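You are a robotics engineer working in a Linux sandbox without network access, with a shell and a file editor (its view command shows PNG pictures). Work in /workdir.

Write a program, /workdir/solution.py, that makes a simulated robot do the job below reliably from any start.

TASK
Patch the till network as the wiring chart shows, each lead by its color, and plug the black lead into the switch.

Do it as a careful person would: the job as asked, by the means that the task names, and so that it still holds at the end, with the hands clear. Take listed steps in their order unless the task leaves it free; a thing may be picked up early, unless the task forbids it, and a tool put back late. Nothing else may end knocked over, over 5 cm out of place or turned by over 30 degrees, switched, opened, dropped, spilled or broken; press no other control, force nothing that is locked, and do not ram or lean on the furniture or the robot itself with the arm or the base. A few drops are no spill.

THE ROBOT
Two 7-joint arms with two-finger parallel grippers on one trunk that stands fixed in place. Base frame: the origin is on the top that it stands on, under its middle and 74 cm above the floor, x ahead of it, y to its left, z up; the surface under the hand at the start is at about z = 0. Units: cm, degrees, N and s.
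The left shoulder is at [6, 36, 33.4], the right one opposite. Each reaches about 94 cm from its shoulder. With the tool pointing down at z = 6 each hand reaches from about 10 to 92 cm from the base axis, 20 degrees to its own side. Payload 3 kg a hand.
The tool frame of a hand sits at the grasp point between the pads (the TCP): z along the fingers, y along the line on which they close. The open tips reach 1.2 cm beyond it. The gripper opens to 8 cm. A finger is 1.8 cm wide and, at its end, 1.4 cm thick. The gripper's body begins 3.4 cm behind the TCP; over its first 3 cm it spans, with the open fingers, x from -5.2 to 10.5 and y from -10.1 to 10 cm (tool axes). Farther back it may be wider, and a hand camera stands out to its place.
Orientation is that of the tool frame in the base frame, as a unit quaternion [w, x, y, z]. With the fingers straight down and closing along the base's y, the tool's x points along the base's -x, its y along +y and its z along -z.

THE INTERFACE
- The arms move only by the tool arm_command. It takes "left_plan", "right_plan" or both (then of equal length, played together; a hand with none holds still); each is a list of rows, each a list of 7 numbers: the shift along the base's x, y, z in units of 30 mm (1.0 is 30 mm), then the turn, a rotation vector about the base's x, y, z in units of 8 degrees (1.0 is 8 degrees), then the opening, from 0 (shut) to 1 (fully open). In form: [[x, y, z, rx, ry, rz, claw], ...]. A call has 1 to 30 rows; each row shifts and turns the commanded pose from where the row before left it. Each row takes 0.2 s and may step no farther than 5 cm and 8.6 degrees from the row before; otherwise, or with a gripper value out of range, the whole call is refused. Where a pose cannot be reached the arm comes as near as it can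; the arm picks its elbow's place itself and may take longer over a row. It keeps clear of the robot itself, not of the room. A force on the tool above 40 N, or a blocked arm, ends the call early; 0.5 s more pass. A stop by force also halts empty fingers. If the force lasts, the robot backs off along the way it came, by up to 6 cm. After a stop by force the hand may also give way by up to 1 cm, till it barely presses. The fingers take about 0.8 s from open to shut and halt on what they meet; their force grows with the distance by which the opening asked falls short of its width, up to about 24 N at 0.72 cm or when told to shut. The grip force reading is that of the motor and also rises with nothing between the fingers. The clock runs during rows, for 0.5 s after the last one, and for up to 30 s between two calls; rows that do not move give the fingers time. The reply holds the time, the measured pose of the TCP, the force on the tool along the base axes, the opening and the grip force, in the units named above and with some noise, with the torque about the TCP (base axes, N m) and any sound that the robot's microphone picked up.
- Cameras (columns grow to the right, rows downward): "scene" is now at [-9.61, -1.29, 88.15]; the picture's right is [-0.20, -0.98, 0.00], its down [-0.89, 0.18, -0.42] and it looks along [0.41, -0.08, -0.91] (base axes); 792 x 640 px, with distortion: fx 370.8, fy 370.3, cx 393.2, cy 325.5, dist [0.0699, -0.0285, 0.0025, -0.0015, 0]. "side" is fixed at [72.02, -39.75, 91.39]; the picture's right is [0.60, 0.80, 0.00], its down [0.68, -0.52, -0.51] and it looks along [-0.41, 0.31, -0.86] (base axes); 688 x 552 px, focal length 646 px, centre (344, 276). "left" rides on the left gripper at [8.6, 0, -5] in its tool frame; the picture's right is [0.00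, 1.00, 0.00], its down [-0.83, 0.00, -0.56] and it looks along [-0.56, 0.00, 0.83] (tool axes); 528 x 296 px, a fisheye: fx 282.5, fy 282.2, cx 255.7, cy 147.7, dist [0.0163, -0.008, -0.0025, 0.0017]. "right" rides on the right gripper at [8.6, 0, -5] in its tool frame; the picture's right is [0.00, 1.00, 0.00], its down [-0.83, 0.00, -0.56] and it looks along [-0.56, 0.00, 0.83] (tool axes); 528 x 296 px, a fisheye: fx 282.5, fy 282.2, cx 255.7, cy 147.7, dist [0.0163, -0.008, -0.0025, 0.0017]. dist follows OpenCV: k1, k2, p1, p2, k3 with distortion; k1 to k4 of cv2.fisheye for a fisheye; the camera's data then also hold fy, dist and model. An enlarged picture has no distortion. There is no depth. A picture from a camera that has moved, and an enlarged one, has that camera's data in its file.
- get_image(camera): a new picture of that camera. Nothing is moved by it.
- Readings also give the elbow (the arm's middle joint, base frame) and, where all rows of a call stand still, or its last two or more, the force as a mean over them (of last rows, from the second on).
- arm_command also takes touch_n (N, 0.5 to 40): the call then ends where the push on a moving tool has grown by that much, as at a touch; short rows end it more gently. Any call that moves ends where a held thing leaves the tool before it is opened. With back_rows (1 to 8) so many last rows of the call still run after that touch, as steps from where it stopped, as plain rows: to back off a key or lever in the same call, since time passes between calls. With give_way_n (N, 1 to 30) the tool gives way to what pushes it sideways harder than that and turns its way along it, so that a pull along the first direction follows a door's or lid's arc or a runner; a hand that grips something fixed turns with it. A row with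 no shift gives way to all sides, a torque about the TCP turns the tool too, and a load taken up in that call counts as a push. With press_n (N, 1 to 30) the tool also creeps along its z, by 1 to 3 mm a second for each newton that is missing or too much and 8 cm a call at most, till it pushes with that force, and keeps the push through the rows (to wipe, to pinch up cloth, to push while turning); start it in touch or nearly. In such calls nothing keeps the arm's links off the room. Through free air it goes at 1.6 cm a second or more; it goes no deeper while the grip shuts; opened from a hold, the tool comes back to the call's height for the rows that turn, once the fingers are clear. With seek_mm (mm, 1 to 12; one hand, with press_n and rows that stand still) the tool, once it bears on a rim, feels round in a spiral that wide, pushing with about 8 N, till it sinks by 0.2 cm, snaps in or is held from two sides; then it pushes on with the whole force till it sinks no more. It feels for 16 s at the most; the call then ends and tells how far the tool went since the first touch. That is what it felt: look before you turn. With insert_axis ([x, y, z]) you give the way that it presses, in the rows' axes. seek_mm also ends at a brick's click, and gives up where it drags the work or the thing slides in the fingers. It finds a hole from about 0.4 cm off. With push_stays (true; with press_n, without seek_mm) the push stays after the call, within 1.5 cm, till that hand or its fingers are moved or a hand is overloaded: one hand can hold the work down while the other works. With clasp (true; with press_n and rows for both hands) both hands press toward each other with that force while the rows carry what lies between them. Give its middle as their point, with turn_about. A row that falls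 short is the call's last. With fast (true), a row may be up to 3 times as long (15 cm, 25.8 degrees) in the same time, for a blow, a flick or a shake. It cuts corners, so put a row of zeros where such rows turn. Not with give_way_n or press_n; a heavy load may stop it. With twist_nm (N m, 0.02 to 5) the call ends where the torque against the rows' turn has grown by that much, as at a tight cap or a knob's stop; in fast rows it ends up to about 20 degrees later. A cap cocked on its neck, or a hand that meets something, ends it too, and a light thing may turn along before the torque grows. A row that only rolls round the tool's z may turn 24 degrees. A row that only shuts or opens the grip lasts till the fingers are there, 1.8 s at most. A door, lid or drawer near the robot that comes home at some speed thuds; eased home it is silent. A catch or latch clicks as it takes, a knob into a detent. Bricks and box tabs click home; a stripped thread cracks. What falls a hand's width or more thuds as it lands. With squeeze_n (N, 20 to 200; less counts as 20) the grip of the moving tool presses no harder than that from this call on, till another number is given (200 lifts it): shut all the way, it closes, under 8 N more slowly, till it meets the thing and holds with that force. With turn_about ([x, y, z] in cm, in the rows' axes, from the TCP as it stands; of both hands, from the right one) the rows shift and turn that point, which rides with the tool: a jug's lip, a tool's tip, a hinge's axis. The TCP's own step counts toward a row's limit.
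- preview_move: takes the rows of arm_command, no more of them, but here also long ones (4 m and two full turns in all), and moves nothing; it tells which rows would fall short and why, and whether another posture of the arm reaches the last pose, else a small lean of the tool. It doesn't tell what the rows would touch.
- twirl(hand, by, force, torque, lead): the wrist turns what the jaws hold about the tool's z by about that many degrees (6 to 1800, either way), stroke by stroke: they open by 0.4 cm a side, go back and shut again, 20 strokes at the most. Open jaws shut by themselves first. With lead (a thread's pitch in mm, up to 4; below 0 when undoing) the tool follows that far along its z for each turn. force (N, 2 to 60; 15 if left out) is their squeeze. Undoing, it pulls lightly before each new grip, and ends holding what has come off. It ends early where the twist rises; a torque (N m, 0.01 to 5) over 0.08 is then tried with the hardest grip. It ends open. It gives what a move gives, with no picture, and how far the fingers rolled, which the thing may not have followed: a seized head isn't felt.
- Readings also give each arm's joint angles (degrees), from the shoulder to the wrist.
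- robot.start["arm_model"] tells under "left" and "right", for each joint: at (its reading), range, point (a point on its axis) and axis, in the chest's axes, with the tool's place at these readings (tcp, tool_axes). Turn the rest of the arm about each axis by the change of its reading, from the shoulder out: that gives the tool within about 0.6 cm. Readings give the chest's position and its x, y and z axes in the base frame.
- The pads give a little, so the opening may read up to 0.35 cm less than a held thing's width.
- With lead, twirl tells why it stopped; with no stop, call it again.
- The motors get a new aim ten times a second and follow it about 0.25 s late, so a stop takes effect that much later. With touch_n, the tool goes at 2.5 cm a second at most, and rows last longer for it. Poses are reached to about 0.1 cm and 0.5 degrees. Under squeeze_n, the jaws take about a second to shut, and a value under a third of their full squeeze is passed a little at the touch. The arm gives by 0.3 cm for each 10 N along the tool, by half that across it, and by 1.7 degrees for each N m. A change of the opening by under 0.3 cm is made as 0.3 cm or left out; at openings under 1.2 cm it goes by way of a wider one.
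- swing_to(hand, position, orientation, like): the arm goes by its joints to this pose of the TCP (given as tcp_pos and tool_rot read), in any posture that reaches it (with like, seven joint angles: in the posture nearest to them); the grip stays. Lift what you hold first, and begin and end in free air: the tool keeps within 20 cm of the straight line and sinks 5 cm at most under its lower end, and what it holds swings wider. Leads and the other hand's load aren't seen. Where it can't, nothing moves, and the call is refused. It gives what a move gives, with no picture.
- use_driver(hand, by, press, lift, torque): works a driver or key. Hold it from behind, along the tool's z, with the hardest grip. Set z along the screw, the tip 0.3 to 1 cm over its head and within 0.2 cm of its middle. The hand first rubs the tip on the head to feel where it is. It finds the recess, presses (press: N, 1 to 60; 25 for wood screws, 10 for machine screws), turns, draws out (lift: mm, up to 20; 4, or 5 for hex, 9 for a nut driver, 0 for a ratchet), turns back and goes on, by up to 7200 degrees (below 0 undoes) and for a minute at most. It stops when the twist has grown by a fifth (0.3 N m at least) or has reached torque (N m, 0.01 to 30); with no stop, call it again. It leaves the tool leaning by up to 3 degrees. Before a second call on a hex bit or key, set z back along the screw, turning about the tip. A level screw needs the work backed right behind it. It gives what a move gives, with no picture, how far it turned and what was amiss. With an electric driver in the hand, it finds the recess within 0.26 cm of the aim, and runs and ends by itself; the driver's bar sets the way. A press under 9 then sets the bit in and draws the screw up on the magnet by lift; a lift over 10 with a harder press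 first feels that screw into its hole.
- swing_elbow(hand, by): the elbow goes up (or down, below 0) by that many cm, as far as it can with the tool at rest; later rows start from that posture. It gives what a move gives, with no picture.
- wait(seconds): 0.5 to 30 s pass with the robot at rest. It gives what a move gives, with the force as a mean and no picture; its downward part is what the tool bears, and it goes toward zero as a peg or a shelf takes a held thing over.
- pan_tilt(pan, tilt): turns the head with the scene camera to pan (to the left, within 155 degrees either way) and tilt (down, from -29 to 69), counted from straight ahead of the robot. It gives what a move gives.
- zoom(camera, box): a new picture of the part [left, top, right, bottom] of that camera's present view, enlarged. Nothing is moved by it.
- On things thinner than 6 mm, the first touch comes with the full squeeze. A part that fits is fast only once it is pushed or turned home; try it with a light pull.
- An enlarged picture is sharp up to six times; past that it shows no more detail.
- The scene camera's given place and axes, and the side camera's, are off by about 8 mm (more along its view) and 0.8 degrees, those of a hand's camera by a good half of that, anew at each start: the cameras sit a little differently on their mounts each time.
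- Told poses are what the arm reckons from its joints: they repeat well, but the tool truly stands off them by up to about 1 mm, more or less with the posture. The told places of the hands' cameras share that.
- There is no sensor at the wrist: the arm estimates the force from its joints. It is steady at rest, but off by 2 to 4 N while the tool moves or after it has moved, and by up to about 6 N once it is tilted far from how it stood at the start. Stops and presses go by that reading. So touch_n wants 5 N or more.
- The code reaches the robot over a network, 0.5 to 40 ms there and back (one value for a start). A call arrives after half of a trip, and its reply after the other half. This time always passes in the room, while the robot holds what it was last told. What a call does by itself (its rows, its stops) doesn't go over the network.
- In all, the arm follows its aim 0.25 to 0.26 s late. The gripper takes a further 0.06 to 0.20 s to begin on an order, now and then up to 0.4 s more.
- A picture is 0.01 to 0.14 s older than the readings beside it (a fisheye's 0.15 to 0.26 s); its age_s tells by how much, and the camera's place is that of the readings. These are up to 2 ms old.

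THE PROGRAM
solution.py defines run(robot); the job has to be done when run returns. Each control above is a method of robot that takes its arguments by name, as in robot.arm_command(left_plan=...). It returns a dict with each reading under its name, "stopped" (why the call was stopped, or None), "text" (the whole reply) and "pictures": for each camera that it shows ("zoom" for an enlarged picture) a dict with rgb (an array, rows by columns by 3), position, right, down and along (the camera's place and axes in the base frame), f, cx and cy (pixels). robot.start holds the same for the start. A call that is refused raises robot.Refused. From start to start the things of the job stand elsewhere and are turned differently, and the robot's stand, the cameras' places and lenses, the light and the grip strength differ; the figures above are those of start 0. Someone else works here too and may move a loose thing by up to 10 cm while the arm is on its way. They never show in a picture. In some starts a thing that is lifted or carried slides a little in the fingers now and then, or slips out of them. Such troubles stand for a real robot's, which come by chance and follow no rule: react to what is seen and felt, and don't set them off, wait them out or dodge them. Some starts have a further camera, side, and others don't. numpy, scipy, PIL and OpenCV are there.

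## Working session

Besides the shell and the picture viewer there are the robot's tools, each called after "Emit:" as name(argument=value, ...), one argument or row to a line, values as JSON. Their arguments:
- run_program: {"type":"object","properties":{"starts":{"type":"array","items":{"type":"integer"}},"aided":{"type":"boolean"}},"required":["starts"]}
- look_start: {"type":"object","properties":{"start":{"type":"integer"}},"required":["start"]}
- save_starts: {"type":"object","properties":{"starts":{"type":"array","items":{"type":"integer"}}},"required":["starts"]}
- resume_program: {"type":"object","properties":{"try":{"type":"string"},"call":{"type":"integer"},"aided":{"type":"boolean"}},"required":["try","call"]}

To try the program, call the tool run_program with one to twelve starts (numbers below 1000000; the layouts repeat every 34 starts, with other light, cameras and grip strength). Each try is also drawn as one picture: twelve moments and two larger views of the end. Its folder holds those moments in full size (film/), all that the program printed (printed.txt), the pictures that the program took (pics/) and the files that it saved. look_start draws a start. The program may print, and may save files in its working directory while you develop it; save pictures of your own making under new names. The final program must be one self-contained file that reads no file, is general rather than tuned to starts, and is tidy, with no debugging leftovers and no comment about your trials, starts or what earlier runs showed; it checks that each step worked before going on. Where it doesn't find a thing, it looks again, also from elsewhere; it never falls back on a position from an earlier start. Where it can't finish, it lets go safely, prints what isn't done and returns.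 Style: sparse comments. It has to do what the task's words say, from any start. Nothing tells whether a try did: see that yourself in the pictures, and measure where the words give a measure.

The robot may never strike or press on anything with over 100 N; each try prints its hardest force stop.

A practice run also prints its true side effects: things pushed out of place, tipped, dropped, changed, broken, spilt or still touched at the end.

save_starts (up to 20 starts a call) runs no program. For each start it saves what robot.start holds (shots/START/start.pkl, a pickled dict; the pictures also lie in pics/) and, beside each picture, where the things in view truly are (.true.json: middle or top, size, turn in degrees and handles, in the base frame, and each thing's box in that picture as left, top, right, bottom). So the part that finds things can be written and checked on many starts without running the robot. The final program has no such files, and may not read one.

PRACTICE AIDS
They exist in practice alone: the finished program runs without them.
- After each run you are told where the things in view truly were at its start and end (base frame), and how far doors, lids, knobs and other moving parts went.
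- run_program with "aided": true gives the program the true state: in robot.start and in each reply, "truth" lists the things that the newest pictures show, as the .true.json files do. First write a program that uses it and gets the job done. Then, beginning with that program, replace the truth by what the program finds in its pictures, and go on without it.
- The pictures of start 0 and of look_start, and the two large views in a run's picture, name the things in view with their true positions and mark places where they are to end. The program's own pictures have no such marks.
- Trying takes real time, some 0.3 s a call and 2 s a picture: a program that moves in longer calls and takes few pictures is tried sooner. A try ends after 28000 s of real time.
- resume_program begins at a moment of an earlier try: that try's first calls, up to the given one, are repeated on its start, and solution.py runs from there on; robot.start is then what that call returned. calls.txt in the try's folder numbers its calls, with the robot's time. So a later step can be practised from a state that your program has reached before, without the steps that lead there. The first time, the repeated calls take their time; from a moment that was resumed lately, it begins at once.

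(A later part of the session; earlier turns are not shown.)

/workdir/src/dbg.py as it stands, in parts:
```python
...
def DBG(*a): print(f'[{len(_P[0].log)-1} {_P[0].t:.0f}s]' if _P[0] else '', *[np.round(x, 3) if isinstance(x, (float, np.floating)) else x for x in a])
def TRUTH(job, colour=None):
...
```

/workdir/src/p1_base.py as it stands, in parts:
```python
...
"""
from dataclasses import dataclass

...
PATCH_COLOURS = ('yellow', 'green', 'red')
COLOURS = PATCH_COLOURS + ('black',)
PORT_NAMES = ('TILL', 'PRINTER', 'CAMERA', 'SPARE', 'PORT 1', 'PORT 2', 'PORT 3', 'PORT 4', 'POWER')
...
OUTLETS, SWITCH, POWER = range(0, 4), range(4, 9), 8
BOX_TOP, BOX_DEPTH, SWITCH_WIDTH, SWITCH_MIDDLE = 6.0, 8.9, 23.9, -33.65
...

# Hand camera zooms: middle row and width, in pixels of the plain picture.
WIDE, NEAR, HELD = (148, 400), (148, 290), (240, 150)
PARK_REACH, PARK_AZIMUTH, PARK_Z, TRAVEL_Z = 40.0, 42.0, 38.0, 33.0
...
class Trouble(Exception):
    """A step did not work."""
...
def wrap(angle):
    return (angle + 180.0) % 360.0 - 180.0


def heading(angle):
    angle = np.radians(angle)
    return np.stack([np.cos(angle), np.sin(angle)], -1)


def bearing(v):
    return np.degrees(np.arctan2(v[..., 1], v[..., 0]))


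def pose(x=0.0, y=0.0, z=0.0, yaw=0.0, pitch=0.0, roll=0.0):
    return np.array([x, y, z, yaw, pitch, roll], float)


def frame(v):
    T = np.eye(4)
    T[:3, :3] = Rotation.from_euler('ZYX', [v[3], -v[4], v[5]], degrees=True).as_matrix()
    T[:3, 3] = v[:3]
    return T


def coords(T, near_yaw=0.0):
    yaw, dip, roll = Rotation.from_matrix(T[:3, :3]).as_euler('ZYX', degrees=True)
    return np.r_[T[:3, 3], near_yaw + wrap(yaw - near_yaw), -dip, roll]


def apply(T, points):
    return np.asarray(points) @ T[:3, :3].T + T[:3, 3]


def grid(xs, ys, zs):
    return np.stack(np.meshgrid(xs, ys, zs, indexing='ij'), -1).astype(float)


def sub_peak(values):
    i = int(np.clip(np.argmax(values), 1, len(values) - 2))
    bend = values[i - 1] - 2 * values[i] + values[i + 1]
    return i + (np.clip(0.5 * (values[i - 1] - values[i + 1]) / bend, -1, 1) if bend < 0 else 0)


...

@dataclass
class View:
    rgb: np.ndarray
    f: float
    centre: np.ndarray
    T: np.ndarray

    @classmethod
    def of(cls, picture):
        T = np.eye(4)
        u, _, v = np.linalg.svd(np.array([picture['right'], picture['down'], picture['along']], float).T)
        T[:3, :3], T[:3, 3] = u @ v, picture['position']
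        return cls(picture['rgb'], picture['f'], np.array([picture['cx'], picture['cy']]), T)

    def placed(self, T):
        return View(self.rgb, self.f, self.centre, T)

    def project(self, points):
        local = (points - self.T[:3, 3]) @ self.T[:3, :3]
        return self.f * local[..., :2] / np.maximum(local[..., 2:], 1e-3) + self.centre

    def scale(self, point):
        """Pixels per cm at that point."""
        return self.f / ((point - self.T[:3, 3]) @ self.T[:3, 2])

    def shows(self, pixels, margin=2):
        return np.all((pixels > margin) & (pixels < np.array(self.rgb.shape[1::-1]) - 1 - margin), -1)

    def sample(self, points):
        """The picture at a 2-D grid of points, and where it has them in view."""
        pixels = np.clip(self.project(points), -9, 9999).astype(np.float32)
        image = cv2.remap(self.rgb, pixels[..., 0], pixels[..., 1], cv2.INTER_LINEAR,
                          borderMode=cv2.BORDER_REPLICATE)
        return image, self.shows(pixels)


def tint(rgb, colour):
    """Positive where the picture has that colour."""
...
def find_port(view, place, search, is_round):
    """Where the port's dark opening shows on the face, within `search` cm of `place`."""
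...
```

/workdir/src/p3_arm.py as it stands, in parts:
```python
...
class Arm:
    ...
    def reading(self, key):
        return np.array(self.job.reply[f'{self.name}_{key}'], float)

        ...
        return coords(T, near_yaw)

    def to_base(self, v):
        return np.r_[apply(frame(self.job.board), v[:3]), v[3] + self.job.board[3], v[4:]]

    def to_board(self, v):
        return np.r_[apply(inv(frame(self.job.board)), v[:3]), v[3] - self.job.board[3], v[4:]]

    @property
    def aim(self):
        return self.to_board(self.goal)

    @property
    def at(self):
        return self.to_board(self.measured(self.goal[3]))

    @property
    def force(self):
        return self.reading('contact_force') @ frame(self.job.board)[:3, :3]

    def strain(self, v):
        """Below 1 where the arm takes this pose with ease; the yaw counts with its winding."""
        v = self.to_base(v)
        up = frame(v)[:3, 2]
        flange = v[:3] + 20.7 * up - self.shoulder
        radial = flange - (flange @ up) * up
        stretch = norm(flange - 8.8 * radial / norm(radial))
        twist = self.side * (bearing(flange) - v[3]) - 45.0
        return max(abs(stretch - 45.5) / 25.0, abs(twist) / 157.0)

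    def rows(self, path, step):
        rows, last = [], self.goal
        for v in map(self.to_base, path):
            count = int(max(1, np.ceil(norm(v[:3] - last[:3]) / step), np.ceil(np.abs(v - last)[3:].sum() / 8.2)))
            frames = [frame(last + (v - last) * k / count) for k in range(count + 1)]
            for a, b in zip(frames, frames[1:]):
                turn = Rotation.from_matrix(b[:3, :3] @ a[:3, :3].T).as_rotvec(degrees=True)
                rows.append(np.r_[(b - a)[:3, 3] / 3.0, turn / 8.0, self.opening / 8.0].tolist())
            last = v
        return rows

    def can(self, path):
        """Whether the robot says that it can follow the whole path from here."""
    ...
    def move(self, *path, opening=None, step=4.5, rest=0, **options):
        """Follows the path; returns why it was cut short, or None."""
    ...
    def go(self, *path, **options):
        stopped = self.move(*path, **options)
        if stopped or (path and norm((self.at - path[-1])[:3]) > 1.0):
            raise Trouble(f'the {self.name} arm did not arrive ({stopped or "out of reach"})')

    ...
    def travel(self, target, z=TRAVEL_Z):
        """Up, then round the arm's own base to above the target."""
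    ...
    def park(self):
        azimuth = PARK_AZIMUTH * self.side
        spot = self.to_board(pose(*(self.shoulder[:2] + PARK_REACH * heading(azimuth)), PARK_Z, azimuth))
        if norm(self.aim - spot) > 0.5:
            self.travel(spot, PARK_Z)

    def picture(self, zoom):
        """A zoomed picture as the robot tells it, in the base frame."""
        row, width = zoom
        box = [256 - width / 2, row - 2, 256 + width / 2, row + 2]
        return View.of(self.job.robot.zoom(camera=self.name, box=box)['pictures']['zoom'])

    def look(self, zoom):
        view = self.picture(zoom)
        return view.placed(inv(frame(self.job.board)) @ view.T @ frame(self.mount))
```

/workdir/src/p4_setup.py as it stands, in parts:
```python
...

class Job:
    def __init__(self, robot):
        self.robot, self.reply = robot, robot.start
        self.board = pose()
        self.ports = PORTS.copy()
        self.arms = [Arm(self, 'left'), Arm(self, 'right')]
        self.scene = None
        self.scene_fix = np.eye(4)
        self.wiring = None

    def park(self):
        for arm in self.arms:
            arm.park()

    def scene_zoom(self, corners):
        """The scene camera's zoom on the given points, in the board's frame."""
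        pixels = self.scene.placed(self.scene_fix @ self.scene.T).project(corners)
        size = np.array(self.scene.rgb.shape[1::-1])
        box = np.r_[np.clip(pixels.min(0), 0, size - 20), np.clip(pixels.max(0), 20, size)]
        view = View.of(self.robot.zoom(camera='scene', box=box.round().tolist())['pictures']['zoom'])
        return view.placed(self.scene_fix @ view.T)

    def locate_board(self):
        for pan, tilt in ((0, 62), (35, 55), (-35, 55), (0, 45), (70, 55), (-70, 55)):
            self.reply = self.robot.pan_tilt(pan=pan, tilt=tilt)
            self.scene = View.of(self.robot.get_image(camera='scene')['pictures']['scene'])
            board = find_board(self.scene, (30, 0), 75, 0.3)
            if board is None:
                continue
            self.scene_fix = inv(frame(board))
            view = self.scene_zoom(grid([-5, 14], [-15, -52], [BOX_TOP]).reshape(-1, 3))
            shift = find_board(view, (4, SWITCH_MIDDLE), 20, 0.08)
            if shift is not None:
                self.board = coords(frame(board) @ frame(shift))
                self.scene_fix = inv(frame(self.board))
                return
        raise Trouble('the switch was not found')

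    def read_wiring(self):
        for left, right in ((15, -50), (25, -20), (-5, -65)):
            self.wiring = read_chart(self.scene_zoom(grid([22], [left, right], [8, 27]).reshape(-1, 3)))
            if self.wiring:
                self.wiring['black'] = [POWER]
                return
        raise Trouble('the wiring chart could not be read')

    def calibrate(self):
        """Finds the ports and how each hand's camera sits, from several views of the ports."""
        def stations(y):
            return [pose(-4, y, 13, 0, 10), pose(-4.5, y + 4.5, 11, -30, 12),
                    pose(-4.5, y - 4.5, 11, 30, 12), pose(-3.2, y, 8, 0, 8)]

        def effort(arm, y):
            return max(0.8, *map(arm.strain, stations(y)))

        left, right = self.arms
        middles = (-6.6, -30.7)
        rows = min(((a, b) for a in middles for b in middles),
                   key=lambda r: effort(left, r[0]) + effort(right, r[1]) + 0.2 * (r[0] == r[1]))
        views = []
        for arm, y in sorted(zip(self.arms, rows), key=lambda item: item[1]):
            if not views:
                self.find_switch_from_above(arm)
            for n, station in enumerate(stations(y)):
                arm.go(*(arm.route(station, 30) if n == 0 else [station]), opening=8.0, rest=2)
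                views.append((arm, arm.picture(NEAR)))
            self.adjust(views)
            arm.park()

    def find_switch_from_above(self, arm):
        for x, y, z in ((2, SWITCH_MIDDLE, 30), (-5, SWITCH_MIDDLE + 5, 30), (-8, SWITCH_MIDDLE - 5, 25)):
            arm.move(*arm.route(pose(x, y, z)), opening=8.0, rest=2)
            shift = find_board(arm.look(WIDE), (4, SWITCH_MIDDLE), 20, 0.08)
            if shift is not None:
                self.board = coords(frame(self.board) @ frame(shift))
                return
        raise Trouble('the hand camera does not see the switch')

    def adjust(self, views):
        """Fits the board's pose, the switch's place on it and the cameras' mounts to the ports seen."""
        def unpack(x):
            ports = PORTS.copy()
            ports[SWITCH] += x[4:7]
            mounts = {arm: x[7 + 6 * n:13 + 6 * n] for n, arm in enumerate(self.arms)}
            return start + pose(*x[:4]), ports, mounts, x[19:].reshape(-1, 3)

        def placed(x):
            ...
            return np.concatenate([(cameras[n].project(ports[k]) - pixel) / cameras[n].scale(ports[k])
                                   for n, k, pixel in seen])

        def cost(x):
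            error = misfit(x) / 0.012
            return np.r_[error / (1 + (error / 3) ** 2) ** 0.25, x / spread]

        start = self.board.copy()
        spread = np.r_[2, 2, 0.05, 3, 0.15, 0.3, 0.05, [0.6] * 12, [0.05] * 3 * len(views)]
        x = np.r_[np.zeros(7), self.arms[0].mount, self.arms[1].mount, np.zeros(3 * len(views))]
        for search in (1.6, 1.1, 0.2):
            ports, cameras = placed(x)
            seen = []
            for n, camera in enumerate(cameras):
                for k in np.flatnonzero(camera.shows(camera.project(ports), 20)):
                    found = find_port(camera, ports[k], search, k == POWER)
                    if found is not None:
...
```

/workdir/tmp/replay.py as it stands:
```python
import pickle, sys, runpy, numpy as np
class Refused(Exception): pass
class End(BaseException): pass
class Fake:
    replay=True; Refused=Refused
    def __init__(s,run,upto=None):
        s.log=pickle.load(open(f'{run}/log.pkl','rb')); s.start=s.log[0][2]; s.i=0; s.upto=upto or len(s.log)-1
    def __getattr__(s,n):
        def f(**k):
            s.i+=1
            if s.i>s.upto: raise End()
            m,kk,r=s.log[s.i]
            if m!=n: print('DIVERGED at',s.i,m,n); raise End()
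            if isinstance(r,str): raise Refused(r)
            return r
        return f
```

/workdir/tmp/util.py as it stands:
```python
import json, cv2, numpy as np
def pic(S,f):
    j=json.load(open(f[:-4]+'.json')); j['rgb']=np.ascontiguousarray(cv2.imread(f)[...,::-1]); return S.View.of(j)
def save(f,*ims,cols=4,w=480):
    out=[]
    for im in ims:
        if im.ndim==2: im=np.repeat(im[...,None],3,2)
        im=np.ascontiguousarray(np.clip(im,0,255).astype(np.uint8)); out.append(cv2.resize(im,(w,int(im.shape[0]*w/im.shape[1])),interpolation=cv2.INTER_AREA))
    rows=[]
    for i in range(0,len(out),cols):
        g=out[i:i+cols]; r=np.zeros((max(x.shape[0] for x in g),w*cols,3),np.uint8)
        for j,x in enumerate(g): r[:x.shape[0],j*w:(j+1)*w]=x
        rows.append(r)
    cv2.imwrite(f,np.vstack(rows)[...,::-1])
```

```bash
cd /workdir/src; python3 - <<'E'
s=open('p1_base.py').read()
s=s.replace('''def pose(x=0.0, y=0.0, z=0.0, yaw=0.0, pitch=0.0, roll=0.0):
    return np.array([x, y, z, yaw, pitch, roll], float)


def frame(v):
    T = np.eye(4)
    T[:3, :3] = Rotation.from_euler('ZYX', [v[3], -v[4], v[5]], degrees=True).as_matrix()
    T[:3, 3] = v[:3]
    return T
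''','''def pose(x=0.0, y=0.0, z=0.0, yaw=0.0, pitch=0.0, roll=0.0):
    return np.stack(np.broadcast_arrays(x, y, z, yaw, pitch, roll), -1).astype(float)


def frame(v):
    """The 4x4 matrix of a pose, or of each in an array of poses."""
    T = np.zeros(v.shape[:-1] + (4, 4))
    angles = (v[..., 3:] * [1, -1, 1]).reshape(-1, 3)
    T[..., :3, :3] = Rotation.from_euler('ZYX', angles, degrees=True).as_matrix().reshape(T[..., :3, :3].shape)
    T[..., :3, 3], T[..., 3, 3] = v[..., :3], 1.0
    return T
''')
s=s.replace('''def apply(T, points):
    return np.asarray(points) @ T[:3, :3].T + T[:3, 3]
''','''def apply(T, points):
    shift = T[..., None, :3, 3] if T.ndim > 2 else T[:3, 3]
    return np.asarray(points) @ np.swapaxes(T[..., :3, :3], -1, -2) + shift


def backed(v, distance):
    """The hand's pose drawn back along its fingers."""
    return np.concatenate([v[..., :3] + distance * frame(v)[..., :3, 2], v[..., 3:]], -1)
''')
s=s.replace('''def sub_peak(values):''','''def combinations(*options):
    return [axis.ravel() for axis in np.meshgrid(*options, indexing='ij')]


def block(xs, ys, zs):
    return grid(xs, ys, zs).reshape(-1, 3)


def sub_peak(values):''')
s=s.replace("WIDE, NEAR, HELD = (148, 400), (148, 290), (240, 150)","WIDE, NEAR, DOWN, CLOSE, HELD = (148, 400), (148, 290), (90, 300), (150, 200), (240, 150)")
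s=s.replace('''# Hand camera zooms''','''# Solid things as x range, y range and height: the board, the outlets, the switch, the supply, the chart.
SOLIDS = [(-0.1, 11, -58, 5.8, 1.2), (0, 8.9, -16.2, 2.8, 6), (0, 8.9, -45.6, -21.7, 6),
          (1.3, 9.6, -55.1, -50.2, 5), (12, 35, -70, 25, 27)]
SUPPLY_EXIT, BLACK_LENGTH, PATCH_LENGTH = np.array([0.9, -52.5]), 30.0, 49.5
GRIP_X, CARRY_Z = -1.4, 6.5

# Hand camera zooms''')
open('p1_base.py','w').write(s)

s=open('p3_arm.py').read()
a=s.index("    def to_base(self"); b=s.index("    @property\n    def aim")
s=s[:a]+'''    def to_base(self, v):
        board = self.job.board
        return np.concatenate([apply(frame(board), v[..., :3]), v[..., 3:] + [board[3], 0, 0]], -1)

    def to_board(self, v):
        board = self.job.board
        return np.concatenate([apply(inv(frame(board)), v[..., :3]), v[..., 3:] - [board[3], 0, 0]], -1)

'''+s[b:]
a=s.index("    def strain(self"); b=s.index("    def rows(self")
s=s[:a]+'''    def strain(self, v):
        """Below 1 where the arm can take the pose; the yaw counts with its winding."""
        v = self.to_base(v)
        up = frame(v)[..., :3, 2]
        flange = v[..., :3] + 20.7 * up - self.shoulder
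        radial = flange - np.sum(flange * up, -1, keepdims=True) * up
        stretch = norm(flange - 8.8 * radial / norm(radial, axis=-1, keepdims=True), axis=-1)
        twist = self.side * (v[..., 3] - bearing(flange)) + 45.0
        other = flange[..., :2] + [0.0, 2 * self.shoulder[1]]
        crowding = (20.5 + 0.4 * np.clip(self.side * -other[..., 1] + 3, 0, 12)) / norm(other, axis=-1)
        return np.max([np.abs(stretch - 46.75) / 23.75, np.abs(twist) / 152.0, crowding], 0)

    def reaches(self, v):
        """Whether the hand can come down to the pose along its fingers."""
        return np.max([self.strain(backed(v, height)) for height in (0, 6, 12)], 0) < 1

'''+s[b:]
open('p3_arm.py','w').write(s)
E
cat > p2_leads.py <<'E'


# ---------------------------------------------------------------- plugs and leads

class Shape:
    """A plug's rounded body and its tapered sleeve, as points on two convex hulls."""

    def __init__(self, length, nose, sleeve, root, tip, half=(0.75, 0.7), rounding=0.12):
        self.length, self.nose, self.tail = length, nose, -length - sleeve
        corner = block([0, 1], [0, 1], [0, 1])[1:]
        corner = np.array([length / 2, *half]) - rounding + rounding * corner / norm(corner, axis=1, keepdims=True)
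        self.body = (block([-1, 1], [-1, 1], [-1, 1])[:, None] * corner).reshape(-1, 3) - [length / 2, 0, 0]
        ring = heading(np.arange(0, 360, 15))
        self.sleeve = np.concatenate([np.c_[np.full(len(ring), x), r * ring] for x, r in ((-length, root), (self.tail, tip))])

    def outline(self, view, T):
        """Points of the plug, in its own frame, that lie on its silhouette."""
        hulls, rims = [], []
        for part in (self.body, self.sleeve):
            pixels = view.project(apply(T, part)).astype(np.float32)
            order = cv2.convexHull(pixels, returnPoints=False).ravel()
            ring = part[np.r_[order, order[0]]]
            along = np.r_[0, np.cumsum(norm(np.diff(ring, axis=0), axis=1))]
            rims.append(np.stack([np.interp(np.arange(0, along[-1], 0.1), along, axis) for axis in ring.T], 1))
            hulls.append(pixels[order])
        points = [point for rim, hull in zip(rims, hulls[::-1])
                  for point, pixel in zip(rim, view.project(apply(T, rim)))
                  if cv2.pointPolygonTest(hull, tuple(map(float, pixel)), False) < 0]
        return np.array([p for p in points if p[0] > self.tail + 0.05])


PATCH_PLUG, BLACK_PLUG = Shape(2.5, 1.3, 1.2, 0.52, 0.35), Shape(2.4, 1.0, 1.2, 0.45, 0.25)


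def shape_of(colour):
    return BLACK_PLUG if colour == 'black' else PATCH_PLUG


def fit_plug(view, colour, prior, spread, shifts=((0, 0, 0, 0, 0, 0),)):
    """Fits the plug's silhouette to the picture. Gives its pose and the share of outline that matches."""
    shape, mask = shape_of(colour), (tint(view.rgb, colour) > 0).astype(np.uint8)
    inside, outside = (cv2.distanceTransform(m, cv2.DIST_L2, cv2.DIST_MASK_PRECISE) for m in (mask, 1 - mask))
    field = cv2.GaussianBlur(np.clip(outside - inside, -300, 300), (0, 0), 1.0) / view.scale(prior[:3])

    def gaps(v, points):
        pixels = view.project(apply(frame(v), points))
        return ndi.map_coordinates(field, pixels.T[::-1], order=1, mode='constant', cval=1.0)

    def cost(v, points, soft):
        gap = gaps(v, points) / soft
        return np.r_[np.sign(gap) * np.sqrt(np.log1p(gap ** 2)), (v - prior) / spread]

    best = None
    for shift in shifts:
        v = prior + shift
        for soft in (0.25, 0.08, 0.035):
            points = shape.outline(view, frame(v))
            v = least_squares(cost, v, x_scale=[1, 1, 1, 30, 30, 30], args=(points, soft), max_nfev=25).x
        match = np.mean(np.abs(gaps(v, shape.outline(view, frame(v)))) < 0.06)
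        if best is None or match > best[1] + 0.03:
            best = v, match
        if match > 0.85:
            break
    return best


@dataclass
class Plug:
    colour: str
    pose: np.ndarray
    cable: np.ndarray


class Bench:
    """The leads that one picture shows, seen from straight above."""

    def __init__(self, view, xs, ys, cell, plugged):
        self.cell, self.corner = cell, np.array([xs[0], ys[0]])
        points = grid(np.arange(*xs, cell), np.arange(*ys, cell), [0.6])[:, :, 0]
        pixels = view.project(points)
        seen = view.shows(pixels) & ~((points[..., 0] > 0.2) & (np.abs(points[..., 1] + 26.1) < 32.5))
        self.masks, self.marks = {}, []
        for n, colour in enumerate(COLOURS):
            tinted = ndi.map_coordinates(tint(view.rgb, colour), np.moveaxis(pixels, -1, 0)[::-1], order=1)
            mask = (tinted > 0) & seen
            if colour == 'black':
                mask &= norm(points[..., :2] - SUPPLY_EXIT, axis=-1) < BLACK_LENGTH
            tall = ndi.uniform_filter(mask.astype(np.float32), int(1.1 / cell) | 1) > 0.85
            tall = ndi.maximum_filter(tall, int(1.4 / cell) | 1) | ((points[..., 0] > -8) & (colour in plugged))
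            self.masks[colour] = mask.astype(np.float32)
            self.marks.append(np.c_[points[mask][:, :2], tall[mask], np.full(mask.sum(), n)])
        self.marks = np.concatenate(self.marks)

    def at(self, image, xy, order=0):
        return ndi.map_coordinates(image, np.moveaxis((xy - self.corner) / self.cell, -1, 0), order=order)

    def plugs(self, colour):
        """The plugs of that colour, best first."""
        shape, own = shape_of(colour), self.masks[colour]
        # Where another lead lies on top, it is taken as half likely to hide this one.
        mask = np.maximum(own, 0.5 * np.max([self.masks[c] for c in PATCH_COLOURS], 0))
        dense = ndi.uniform_filter(mask, int(1.5 / self.cell) | 1) > 0.62
        dense &= ndi.uniform_filter(own, int(1.5 / self.cell) | 1) > 0.3
        stride = max(1, round(0.15 / self.cell))
        middles = np.argwhere(dense[::stride, ::stride]) * stride * self.cell + self.corner
        if not len(middles):
            return []
        middles = middles[::1 + len(middles) // 3000]
        half = shape.length / 2
        regions = [(0.7, block(np.linspace(0.2 - half, half - 0.2, 6), [-0.55, -0.2, 0.2, 0.55], [0])),
                   (0.3, block(-half - np.linspace(0.3, 1.8, 6), [0], [0])),
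                   (-0.35, block(half + np.linspace(0.45, 1.2, 3), [-0.4, 0, 0.4], [0])),
                   (-0.35, block(np.linspace(-half, half, 5), [-1.3, 1.3], [0])),
                   (-0.3, block(-half - np.linspace(0.6, 1.4, 3), [-0.85, 0.85], [0]))]
        yaws = np.arange(-180, 180, 5.0)
        score = sum(weight * self.at(mask if weight > 0 else own,
                                     middles[:, None, None] + apply(frame(pose(yaw=yaws)), region)[..., :2]).mean(2)
                    for weight, region in regions)
        found = []
        while score.max() > 0.66 and len(found) < 6:
            i = score.max(1).argmax()
            near = norm(middles - middles[i], axis=1) < 2.2
            rows, columns = np.nonzero((score > score.max() - 0.03) & near[:, None])
            yaw = bearing(heading(yaws[columns]).mean(0))
            front = middles[rows].mean(0) + half * heading(yaw)
            cable = self.trace(colour, front + shape.tail * heading(yaw), yaw + 180)
            if len(cable) > 3:
                found.append(Plug(colour, pose(*front, 0.7, yaw), cable))
            score[near] = 0
        return found

    def trace(self, colour, start, yaw):
        """Follows a cable in steps of 0.5 cm, across short gaps."""
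        soft = ndi.gaussian_filter(self.masks[colour], 0.22 / self.cell)
        turns, points, gap = np.arange(-24.0, 25, 3), [start], 0
        while len(points) < 84 and gap < 8:
            ahead = points[-1] + heading(yaw + turns)[:, None] * np.array([0.6, 1.1, 1.6])[:, None]
            score = self.at(soft, ahead, 1).mean(1) - 0.001 * np.abs(turns)
            gap = gap + 1 if score.max() < 0.2 else 0
            yaw += 0 if gap else turns[score.argmax()]
            points.append(points[-1] + 0.5 * heading(yaw))
        return np.array(points[:len(points) - gap])

    def centred(self, colour, cable):
        """A cable's line from another picture, moved onto the cable in this one."""
        across = heading(bearing(np.gradient(cable, axis=0)) + 90)
        offsets = np.arange(-1.5, 1.55, 0.05)
        cuts = self.at(self.masks[colour], cable[:, None] + across[:, None] * offsets[:, None])
        width = cuts.sum(1) * 0.05
        good = np.flatnonzero((width > 0.2) & (width < 0.9))
        if len(good) < 6:
            return None
        shift = np.interp(np.arange(len(cable)), good, (cuts @ offsets)[good] / cuts.sum(1)[good])
        return cable + across * shift[:, None]

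    def others(self, plug):
        """Marks (x, y, tall, colour) of all but this plug and its cable."""
        local = apply(inv(frame(plug.pose * [1, 1, 0, 1, 0, 0])), self.marks[:, :3] * [1, 1, 0])
        own = (np.abs(local[:, 0] + 1.7) < 2.9) & (np.abs(local[:, 1]) < 1.6)
        own |= cKDTree(plug.cable).query(self.marks[:, :2], distance_upper_bound=0.9)[0] < 0.9
        return self.marks[~(own & (self.marks[:, 3] == COLOURS.index(plug.colour)))]


def covered(marks, hands, half_width):
    """How many marks lie under or between the fingers, for each pose."""
    counts = np.zeros(len(hands), int)
    if len(marks):
        near = cKDTree(marks[:, :2]).query_ball_point(hands[:, :2], np.hypot(1.0, half_width))
        for n, (hand, width) in enumerate(zip(hands, np.broadcast_to(half_width, len(hands)))):
            offsets = marks[near[n], :2] - hand[:2]
            counts[n] = np.sum((np.abs(offsets @ heading(hand[3])) < 1.0) & (np.abs(offsets @ heading(hand[3] + 90)) < width))
    return counts


def finger_points(opening):
    pads = block([-0.9, 0.9], [opening / 2, opening / 2 + 1.4], [-1.2, 0.8])
    shanks = np.concatenate([block([-1, 1], [opening / 2 + 1.4 + 0.42 * (z - 0.8)], [z]) for z in (1.5, 2.2, 2.9)])
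    return np.concatenate([np.r_[pads, shanks] * [1, side, 1] for side in (-1, 1)])


HAND_POINTS = np.concatenate([
    block([-2.4, 2.4], np.linspace(-10.1, 10.1, 31), [3.4]), block([-1.2, 0, 1.2], [-10.1, 10.1], [3.4]),
    block([-3.2, 3.2], np.linspace(-10.3, 10.3, 11), [5.0]), block([3.4, 4.4, 5.4], [-1.6, 0, 1.6], [4.4]),
    block([-7.4, -9.2, -11.0], [-2.2, 2.2], [3.4])])
E
cat > p5_plan.py <<'E'

    # ------------------------------------------------------------ planning

    def clear(self, hands, opening, margin=0.2):
        """Whether the hand in each of these poses keeps off the board's boxes and the robot's feet."""
        points = apply(frame(hands), np.r_[HAND_POINTS, finger_points(opening)])
        x, y, z = np.moveaxis(points, -1, 0)
        hit = np.zeros(x.shape, bool)
        for x0, x1, y0, y1, top in SOLIDS:
            hit |= (x > x0 - margin) & (x < x1 + margin) & (y > y0 - margin) & (y < y1 + margin) & (z < top + 0.15)
        for foot, radius in ((pose(), 5.6), *((pose(*arm.shoulder), 10.4) for arm in self.arms)):
            middle = self.arms[0].to_board(foot)
            hit |= (x - middle[0]) ** 2 + (y - middle[1]) ** 2 < radius ** 2
        return ~hit.any(-1) & (z[..., :len(HAND_POINTS)].min(-1) > 1.7)

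    @staticmethod
    def stand(spots, yaw, pitch, roll, opening, floor):
        """Hand poses whose fingers straddle the spots, with their lowest corner at the floor's height."""
        hands = pose(0, 0, 0, yaw, pitch, roll)
        T = frame(hands)
        hands[:, 2] = floor - apply(T, finger_points(opening))[..., 2].min(1)
        up = T[:, :3, 2]
        hands[:, :2] = spots[..., :2] + up[:, :2] * ((hands[:, 2] - spots[..., 2]) / up[:, 2])[:, None]
        return hands

    @staticmethod
    def winding(yaw, port):
        """The yaw from which turning to the port bends the cable the natural way, without a loop."""
        middle = 0 if port == POWER else 90 if port in OUTLETS else -90
        return middle + wrap(yaw - middle)

    def serves(self, arm, port):
        return arm.strain(pose(*self.ports[port]) + pose([-7.5, -1.4], 0, [3, 0.6])).max() < 1

    def plug_grasps(self, plug, port, others):
        """Ways to take the plug by its sides."""
        spot = apply(frame(plug.pose), [GRIP_X, 0, 0]) + [0, 0, 0.25]
        lift = np.clip(spot[2] - 0.95, 0, 3)
        for opening in (3.0, 2.2):
            flip, pitch, roll, floor = combinations([0, 180], [0, 7, 14, -10], [0, 5, -5, 9, -9, 13, -13, 16, -16],
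                                                    np.array([0.13, 0.4, 0.65, 0.85]) + lift)
            hands = self.stand(spot, self.winding(plug.pose[3], port) + flip, pitch, roll, opening, floor)
            bite = spot[2] + 0.45 - apply(frame(hands), [[0, -0.75, -1.2], [0, 0.75, -1.2]])[..., 2].max(1)
            level = pose(*spot, hands[:, 3])
            width = opening / 2 + 1.5
            free = covered(others, level[:1], 0.8) + np.where(floor > 0.6, covered(others[others[:, 2] > 0], level[:1], width),
                                                             covered(others, level[:1], width)) < 3
            cost = 3 * np.clip(1.1 - bite, 0, 1) + np.abs(roll) / 8 + np.abs(pitch) / 8 + 0.7 * (opening < 3)
            yield 'plug', opening, hands, np.where(free & (bite > 0.36), cost, np.inf), flip == 0

    def cable_grasps(self, plug, others):
        """Ways to pinch the cable, to move a plug that cannot be taken where it lies."""
        steps = np.arange(3, min(len(plug.cable) - 3, 60), 2)
        if len(steps):
            spots = np.c_[plug.cable[steps], np.full(len(steps), 0.3)]
            yaws = bearing(plug.cable[steps - 2] - plug.cable[steps + 2])
            free = covered(others, pose(*spots.T, yaws), 2.6) < 3
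            n, flip, pitch, roll = combinations(np.arange(len(steps)), [0, 180], [0, 12, -12], [0, 5, -5])
            hands = self.stand(spots[n], yaws[n] + flip, pitch, roll, 2.0, 0.06)
            cost = 6 + np.abs(steps[n] - 5) / 7 + flip / 180 + np.abs(pitch) / 8 + np.abs(roll) / 3
            yield 'cable', 2.0, hands, np.where(free[n], cost, np.inf), False

    def drag_grasps(self, plug, others):
        """Ways to press on a plug that lies by the board and slide it out."""
        if plug.pose[0] > -11:
            along, back, yaw, pitch = combinations([-1.25, -0.6, -1.9], [0, 0.35, 0.7], [0, 25, -25], [5, 10, 15])
            spots = apply(frame(plug.pose), np.c_[along, 0 * along, 0 * along]) + np.c_[-back, 0 * back, 0 * back + 0.7]
            hands = self.stand(spots, yaw, pitch, 0, 0.0, spots[:, 2] - 0.05)
            crowd = covered(others[others[:, 2] > 0], hands, 1.5)
            cost = 8 + np.abs(along + 1.25) + 2 * back + np.abs(yaw) / 25 + pitch / 10 + np.minimum(crowd / 10, 6)
            yield 'drag', 0.0, hands, cost, False

    def grasps(self, plug, port, bench):
        """Every way found to get at the plug, cheapest first."""
        others, found = bench.others(plug), []
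        for kind, opening, hands, cost, forward in (*self.plug_grasps(plug, port, others),
                                                    *self.cable_grasps(plug, others), *self.drag_grasps(plug, others)):
            cost = np.where(self.clear(hands, opening), cost, np.inf)
            for arm in self.arms:
                for turn in (0, 360, -360):
                    wound = hands + pose(yaw=turn)
                    direct = forward & np.full(len(hands), turn == 0 and self.serves(arm, port))
                    total = cost + 4 * (kind == 'plug') * ~direct + 5 * np.clip(arm.strain(wound) - 0.8, 0, 1)
                    total[~arm.reaches(wound)] = np.inf
                    total += self.setbacks[plug.colour, port, kind, arm.name]
                    found += [Grasp(total[n], kind, arm, wound[n], opening, direct[n], plug, port)
                              for n in np.argsort(total)[:12] if np.isfinite(total[n])]
        return sorted(found, key=lambda grasp: grasp.cost)

    def anchor(self, plug, port):
        """The lead's other end, and how far the plug can get from it; no limit if that end is loose."""
        if plug.colour == 'black':
            return SUPPLY_EXIT, BLACK_LENGTH - 4
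        for other in set(self.wiring[plug.colour]) & self.plugged - {port}:
            return self.ports[other][:2] + [-8, 0], PATCH_LENGTH - 8
        far = plug.cable[-1] - plug.pose[:2]
        return plug.pose[:2] + far * PATCH_LENGTH / norm(far), np.inf

    def destinations(self, grasp):
        """Hand poses, best first, that lay the held lead down so that its plug is easy to take."""
        plug, port, arm = grasp.plug, grasp.port, grasp.arm
        others = self.bench.others(plug)[::2]
        steps, turns = np.arange(-22, 23, 2.0), np.arange(-90, 91, 15.0)
        dx, dy, turn = combinations(steps, steps, turns)
        places = plug.pose * [1, 1, 0, 1, 0, 0] + pose(dx, dy, 0, turn)
        takes = pose(*(places[:, :2] + GRIP_X * heading(places[:, 3])).T, 1.35, self.winding(places[:, 3], port))
        easy = self.clear(takes, 3.0) & (places[:, 0] < -3)
        easy &= np.any([a.reaches(takes) & self.serves(a, port) for a in self.arms], 0)
        easy[easy] = covered(others, takes[easy], 3.0) < 2
        room = ndi.uniform_filter(easy.reshape(len(steps), len(steps), -1).astype(float), 3, mode='nearest').ravel()

        anchor, limit = self.anchor(plug, port)
        before, after = plug.pose[:2] - anchor, places[:, :2] - anchor
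        stretch = norm(after, axis=1) - norm(before)
        cost = (8 * ~easy + 10 * (1 - room) + 0.15 * np.hypot(dx, dy) + 0.15 * np.clip(-stretch, 0, None)
                + 0.05 * np.abs(turn - wrap(bearing(after) - bearing(before))))
        cost += 0.5 * np.clip(np.abs(places[:, 1] + 20) - 34, 0, None) + 10 * (np.hypot(dx, dy) < 3)

        offset = apply(frame(pose(yaw=turn)), [np.r_[grasp.hand[:2] - plug.pose[:2], 0]])[:, 0, :2]
        hands = pose(*(places[:, :2] + offset).T, grasp.hand[2], grasp.hand[3] + turn, *grasp.hand[4:])
        usable = (norm(after, axis=1) <= max(limit, norm(before))) & (places[:, 0] < -3)
        usable &= arm.reaches(hands) & self.clear(hands, 3.0)
        order = np.flatnonzero(usable)[np.argsort(cost[usable])][:200]
        order = order[np.argsort(cost[order] + 3 * (covered(others, hands[order], 2.6) > 1))]
        DBG('destinations', [(places[n][[0, 1, 3]], round(cost[n], 1), easy[n], round(room[n], 2)) for n in order[:2]])
        return hands[order[:6]]

    def assign(self, colour, plugs):
        """Pairs the lead's loose plugs with its empty ports; the plug further left goes to the outlet."""
        empty = [port for port in self.wiring[colour] if port not in self.plugged]
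        plugs = sorted(plugs[:len(empty)], key=lambda plug: -plug.pose[1])
        if len(plugs) == 1 and len(empty) == 2:
            empty = empty[:1] if plugs[0].pose[1] > plugs[0].cable[-1][1] else empty[1:]
        return list(zip(plugs, empty))

    def choose(self, ends):
        """The next grasp: a lead that is half done comes first, then the one nearest the board."""
        def urgency(colour):
            nearest = max(plug.pose[0] for plug, _ in ends if plug.colour == colour)
            return not self.plugged & set(self.wiring[colour]), -nearest

        order = sorted({plug.colour for plug, _ in ends}, key=urgency)
        options = []
        for plug, port in ends:
            for grasp in self.grasps(plug, port, self.bench)[:1]:
                anchor, limit = self.anchor(plug, port)
                shove = PATCH_LENGTH - 8 - norm(self.ports[port][:2] + [-8, 0] - anchor) if np.isinf(limit) else 0
                options.append((grasp.cost + 6 * order.index(plug.colour) + 0.2 * max(shove, 0)
                                + 1.5 * (port in SWITCH), grasp))
                DBG('   option', round(options[-1][0], 1), plug.colour, port, plug.pose[[0, 1, 3]], grasp.kind, grasp.arm.name, grasp.hand, grasp.opening, grasp.direct)
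        return min(options, key=lambda option: option[0])[1] if options else None
E
cat > p6_act.py <<'E'

    # ------------------------------------------------------------ looking

    def survey(self, view, colours):
        """Maps the bench from one picture; gives the loose plugs, each with the port it belongs in."""
        self.bench = Bench(view, (-42, 4), (-72, 26), 0.15, self.plugged_colours())
        ends = []
        for colour in colours:
            seated = [view.project(self.ports[port]) for port in self.wiring[colour] if port in self.plugged]
            loose = [plug for plug in self.bench.plugs(colour)
                     if all(norm(view.project(plug.pose[:3]) - pixel) > 1.5 * view.scale(plug.pose[:3]) for pixel in seated)]
            ends += self.assign(colour, loose)
        return ends

    def plugged_colours(self):
        return {colour for colour, ports in self.wiring.items() if self.plugged & set(ports)}

    def shows_plugged(self, view, colour, port):
        mask = (tint(view.rgb, colour) > 0).astype(np.float32)
        spine = block(np.linspace(-2.2, -0.4, 6), [-0.4, 0, 0.4], [0.6])
        tries = self.ports[port] + block([-0.6, -0.3, 0, 0.3], np.linspace(-0.9, 0.9, 7), [0])[:, None] + spine
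        return ndi.map_coordinates(mask, np.moveaxis(view.project(tries), -1, 0)[::-1], order=0).mean(1).max() > 0.8

    def overview(self):
        """The scene camera's picture of the bench, with the record of plugged ports brought up to date."""
        self.park()
        view = self.scene_zoom(block([-34, 8], [20, -66], [0]))
        self.plugged = {port for colour, ports in self.wiring.items() for port in ports
                        if self.shows_plugged(view, colour, port)}
        self.home &= self.plugged
        return view

    def next_grasp(self, view, colours):
        """Chooses from the scene camera's picture, and looks with the hands where that shows too little."""
        ends = self.survey(view, colours)
        missing = {port for colour in colours for port in self.wiring[colour]} - self.plugged - {port for _, port in ends}
        grasp = self.choose(ends)
        begun = self.plugged_colours()
        if grasp and not any(missing & set(self.wiring[colour]) for colour in begun & set(colours)):
            return grasp
        scene_bench = self.bench
        for arm, station in self.lookouts(missing):
            arm.travel(station)
            arm.move(station, opening=8.0, rest=2)
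            found = self.choose([end for end in self.survey(arm.look(WIDE), colours) if end[1] in missing])
            if found and found.arm is arm:
                return found
            arm.park()
            if found:
                return found
        self.bench = scene_bench
        return grasp

    def lookouts(self, ports):
        """Poses from which a hand's camera sees the bench before its own shoulder, then the middle."""
        left, right = self.arms
        for arm in (left, right) if any(port in OUTLETS for port in ports) else (right, left):
            yield arm, arm.to_board(pose(*(arm.shoulder[:2] + [33, 0]), TRAVEL_Z, -180 * arm.side))
        for arm in self.arms:
            yield arm, pose(-16, -24 + 12 * arm.side, TRAVEL_Z)

    def look_again(self, grasp, zoom):
        """Plans the grasp afresh from the hand's own picture."""
        arm, plug = grasp.arm, grasp.plug
        view = arm.look(zoom)
        x, y = grasp.hand[:2]
        bench = Bench(view.above_fingers(), (x - 11, x + 11), (y - 11, y + 11), 0.1, self.plugged_colours())
        if grasp.kind == 'cable':
            cable = bench.centred(plug.colour, plug.cable)
            if cable is None:
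                raise Trouble(f'the {plug.colour} cable is no longer there')
            plug = Plug(plug.colour, plug.pose + np.r_[cable[0] - plug.cable[0], 0, 0, 0, 0], cable)
        else:
            near = [p for p in bench.plugs(plug.colour) if norm(p.pose[:2] - plug.pose[:2]) < 7]
            if not near:
                raise Trouble(f'the {plug.colour} plug is no longer there')
            seen = min(near, key=lambda p: norm(p.pose[:2] - plug.pose[:2]))
            place, match = fit_plug(view, plug.colour, seen.pose, [1, 1, 0.12, 15, 3, 4])
            DBG('   fit', seen.pose, place, match, TRUTH(self, plug.colour))
            cable = plug.cable if norm(place[:2] - plug.pose[:2]) < 2 else seen.cable
            plug = Plug(plug.colour, place if match > 0.4 else seen.pose, np.r_[seen.cable, cable[len(seen.cable):]])
        options = [g for g in self.grasps(plug, grasp.port, bench)
                   if g.arm is arm and g.kind == grasp.kind and abs(g.hand[3] - grasp.hand[3]) < 100
                   and (g.kind != 'cable' or norm(g.hand[:2] - grasp.hand[:2]) < 4)]
        for option in options[:4]:
            if arm.can([backed(option.hand, 6), option.hand]):
                DBG('   plan', option.kind, option.hand, option.opening, option.cost)
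                return option
        raise Trouble(f'the {plug.colour} lead cannot be taken that way')

    def held_pose(self, arm, colour, guess):
        """A picture from the hand, and the pose of the plug in the hand's frame."""
        view = arm.look(HELD)
        shifts = [pose(), pose(-0.5), pose(0.5), pose(pitch=15), pose(pitch=-15), pose(z=-0.5), pose(1.0), pose(-1.0)]
        held, match = fit_plug(view.placed(inv(frame(arm.at)) @ view.T), colour, guess * [1, 0, 1, 0, 1, 1],
                               [0.3, 0.1, 0.2, 1.5, 6, 5], shifts)
        DBG('   held', held, match, arm.reading('gripper_width'), coords(frame(arm.at) @ frame(held)), TRUTH(self, colour))
        if match < 0.35:
            raise Trouble(f'the {colour} plug is not seen in the hand')
        return view, held

    # ------------------------------------------------------------ handling

    def take(self, grasp):
        """Brings the fingers down round the lead, looking twice on the way. Gives the grasp as made."""
        arm = grasp.arm
        arm.travel(backed(grasp.hand, 12))
        for height, zoom in ((12, DOWN), (6, CLOSE)):
            hover = backed(grasp.hand, height)
            arm.go(*([backed(grasp.hand, 20)] if height == 12 else []), hover, opening=grasp.opening, rest=2)
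            grasp = self.look_again(grasp, zoom)
        arm.go(backed(grasp.hand, 3), opening=grasp.opening, step=2)
        aim = grasp.hand + np.r_[(arm.aim - arm.at)[:3], 0, 0, 0]
        for _ in range(2):
            if not arm.move(aim, step=0.5, touch_n=12) or arm.force[2] > 6:
                break
        miss = arm.at - grasp.hand
        DBG('   down', miss, arm.force)
        if miss[2] > 0.3 or norm(miss[:2]) > 0.5:
            raise Trouble(f'the fingers did not get down to the {grasp.plug.colour} lead')
        return grasp

    def handle(self, grasp):
        grasp = self.take(grasp)
        arm, colour = grasp.arm, grasp.plug.colour
        if grasp.kind == 'drag':
            return self.drag(grasp)
        arm.move(opening=0.0)
        width = float(arm.reading('gripper_width'))
        DBG('   width', width)
        if not (1.2 < width < 1.75 if grasp.kind == 'plug' else 0.12 < width < 0.75):
            arm.move(opening=grasp.opening)
            raise Trouble(f'the fingers did not close on the {colour} {grasp.kind} alone')
        held = coords(inv(frame(arm.at)) @ frame(grasp.plug.pose))
        raised = backed(arm.aim, 2)
        arm.go(raised, np.r_[raised[:2], max(CARRY_Z, raised[2]), raised[3:]], step=1, rest=2)
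        if grasp.direct:
            _, held = self.held_pose(arm, colour, held)
            if self.insertable(arm, held, grasp.port):
                return self.insert(grasp, held)
        self.lay_down(grasp)

    def drag(self, grasp):
        arm = grasp.arm
        pressed = arm.aim - pose(z=0.3)
        arm.move(pressed, step=0.3)
        distance = np.clip(grasp.plug.pose[0] + 6.5, 5, 7)
        arm.move(pressed - pose(distance), step=0.7)

    def lay_down(self, grasp):
        arm = grasp.arm
        for hand in [*self.destinations(grasp), grasp.hand]:
            path = [np.r_[hand[:2], CARRY_Z, hand[3:]], hand + pose(z=2)]
            if arm.can(path + [hand]):
                break
        arm.go(*path, step=1.5)
        arm.move(hand + pose(z=0.05), step=0.5, touch_n=12)
        arm.move(opening=grasp.opening + 0.4)

    def let_go(self, arm):
        """Sets down whatever the hand still holds, away from the boxes, and lifts the hand clear."""
        if arm.opening == 0 and arm.reading('gripper_width') > 0.12:
            here = arm.aim
            away = pose(min(here[0], -12), here[1], max(here[2], 3), here[3])
            arm.move(np.r_[away[0], here[1:]], away, step=1.5)
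            arm.move(away * [1, 1, 0, 1, 1, 1] + pose(z=1.6), step=0.5, touch_n=10)
        if arm.opening == 0 and arm.reading('gripper_width') > 0.12:
            arm.move(opening=3.0)

    # ------------------------------------------------------------ plugging

    @staticmethod
    def hand_for(held, place):
        """The hand's pose that puts the held plug at that place, square to the boxes."""
        return coords(frame(pose(*place)) @ inv(frame(held)))

    def insertable(self, arm, held, port):
        hands = np.array([self.hand_for(held, self.ports[port] + [x, 0, 0]) for x in (0, -4)])
        firm = held[2] > -1.6 and 0.9 < held[0] < 2.7 and abs(held[4]) < 25 and abs(held[5]) < 16
        return firm and self.clear(hands[:1], 1.5, 0.05)[0] and arm.strain(hands).max() < 1.03

    def insert(self, grasp, held):
        arm, colour, port = grasp.arm, grasp.plug.colour, grasp.port
        nose, target = shape_of(colour).nose, self.ports[port]
        before = self.hand_for(held, target + [-6, 0, 0])
        path = [np.r_[before[:2], CARRY_Z, before[3:]]]
        if not arm.can(path + [before, self.hand_for(held, target)]):
            return self.lay_down(grasp)
        arm.go(*path, step=2)
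        for attempt in range(4):
            # Held low, the plug leaves the port in view beyond its nose.
            dip = np.clip(0.3 - held[4] / 18, 0, 1.2)
            arm.go(self.hand_for(held, target + [-nose - 2.4, 0, -dip]), step=1, rest=2)
            view, held = self.held_pose(arm, colour, held)
            if not self.insertable(arm, held, port):
                arm.go(path[0], step=1)
                return self.lay_down(grasp)
            found = find_port(view, target, 0.45, port == POWER)
            DBG('   port', target, found)
            mouth = (target if found is None else found) + [-nose, 0, 0]
            ready = self.hand_for(held, mouth + [-0.5, 0, 0])
            arm.go(ready - pose(0.5), step=0.5, rest=1)
            arm.go(arm.aim + (ready - arm.at), step=0.25, rest=1)
            DBG('   ready', arm.at - ready)
            snapped = self.push(arm)
            depth = (arm.at - ready)[0] - 0.5
            DBG('   depth', depth, snapped, arm.at - ready, arm.force, TRUTH(self, colour))
            if snapped or depth > 0.6 * nose:
                if snapped:
                    self.home.add(port)
                arm.move(opening=2.6)
                return None
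            arm.go(arm.aim - pose(1.5), step=0.5)
        raise Trouble(f'the {colour} plug does not go into {PORT_NAMES[port]}')

    def push(self, arm):
        """Pushes the held plug home, feeling for the opening; tells whether it was heard to snap in."""
        arm.move(rest=5, press_n=27, seek_mm=3, insert_axis=frame(self.board)[:3, 0].tolist())
        DBG('   push', [l for l in self.reply['text'].split('\n') if not l.startswith(('left_', 'right_', 'chest', 'head', 'left j', 'right j'))])
        return 'heard' in self.reply['text'] and ('snap' in self.reply['text'] or 'click' in self.reply['text'])

    def press_home(self, colour, port):
        """Takes a plug that sits in its port again and pushes it all the way in."""
        arm = min(self.arms, key=lambda a: a.strain(pose(*self.ports[port]) - pose(4)))
        hover = pose(*self.ports[port]) + pose(-1.5, 0, 6)
        arm.travel(hover)
        arm.go(hover, opening=2.6, rest=2)
        place, match = fit_plug(arm.look(CLOSE), colour, pose(*self.ports[port]), [1, 0.2, 0.1, 3, 4, 3],
                                [pose(), pose(-0.6), pose(-1.1)])
        DBG('   in port', place - pose(*self.ports[port]), match)
        if match < 0.35:
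            raise Trouble(f'the {colour} plug does not sit in {PORT_NAMES[port]}')
        grip = pose(place[0] + GRIP_X - 0.2, place[1], place[2] + 0.6)
        arm.go(backed(grip, 3))
        if arm.move(grip, step=0.5, touch_n=12) and arm.at[2] > grip[2] + 0.3:
            raise Trouble(f'the fingers did not get round the plug in {PORT_NAMES[port]}')
        arm.move(opening=0.0)
        start = arm.at[0]
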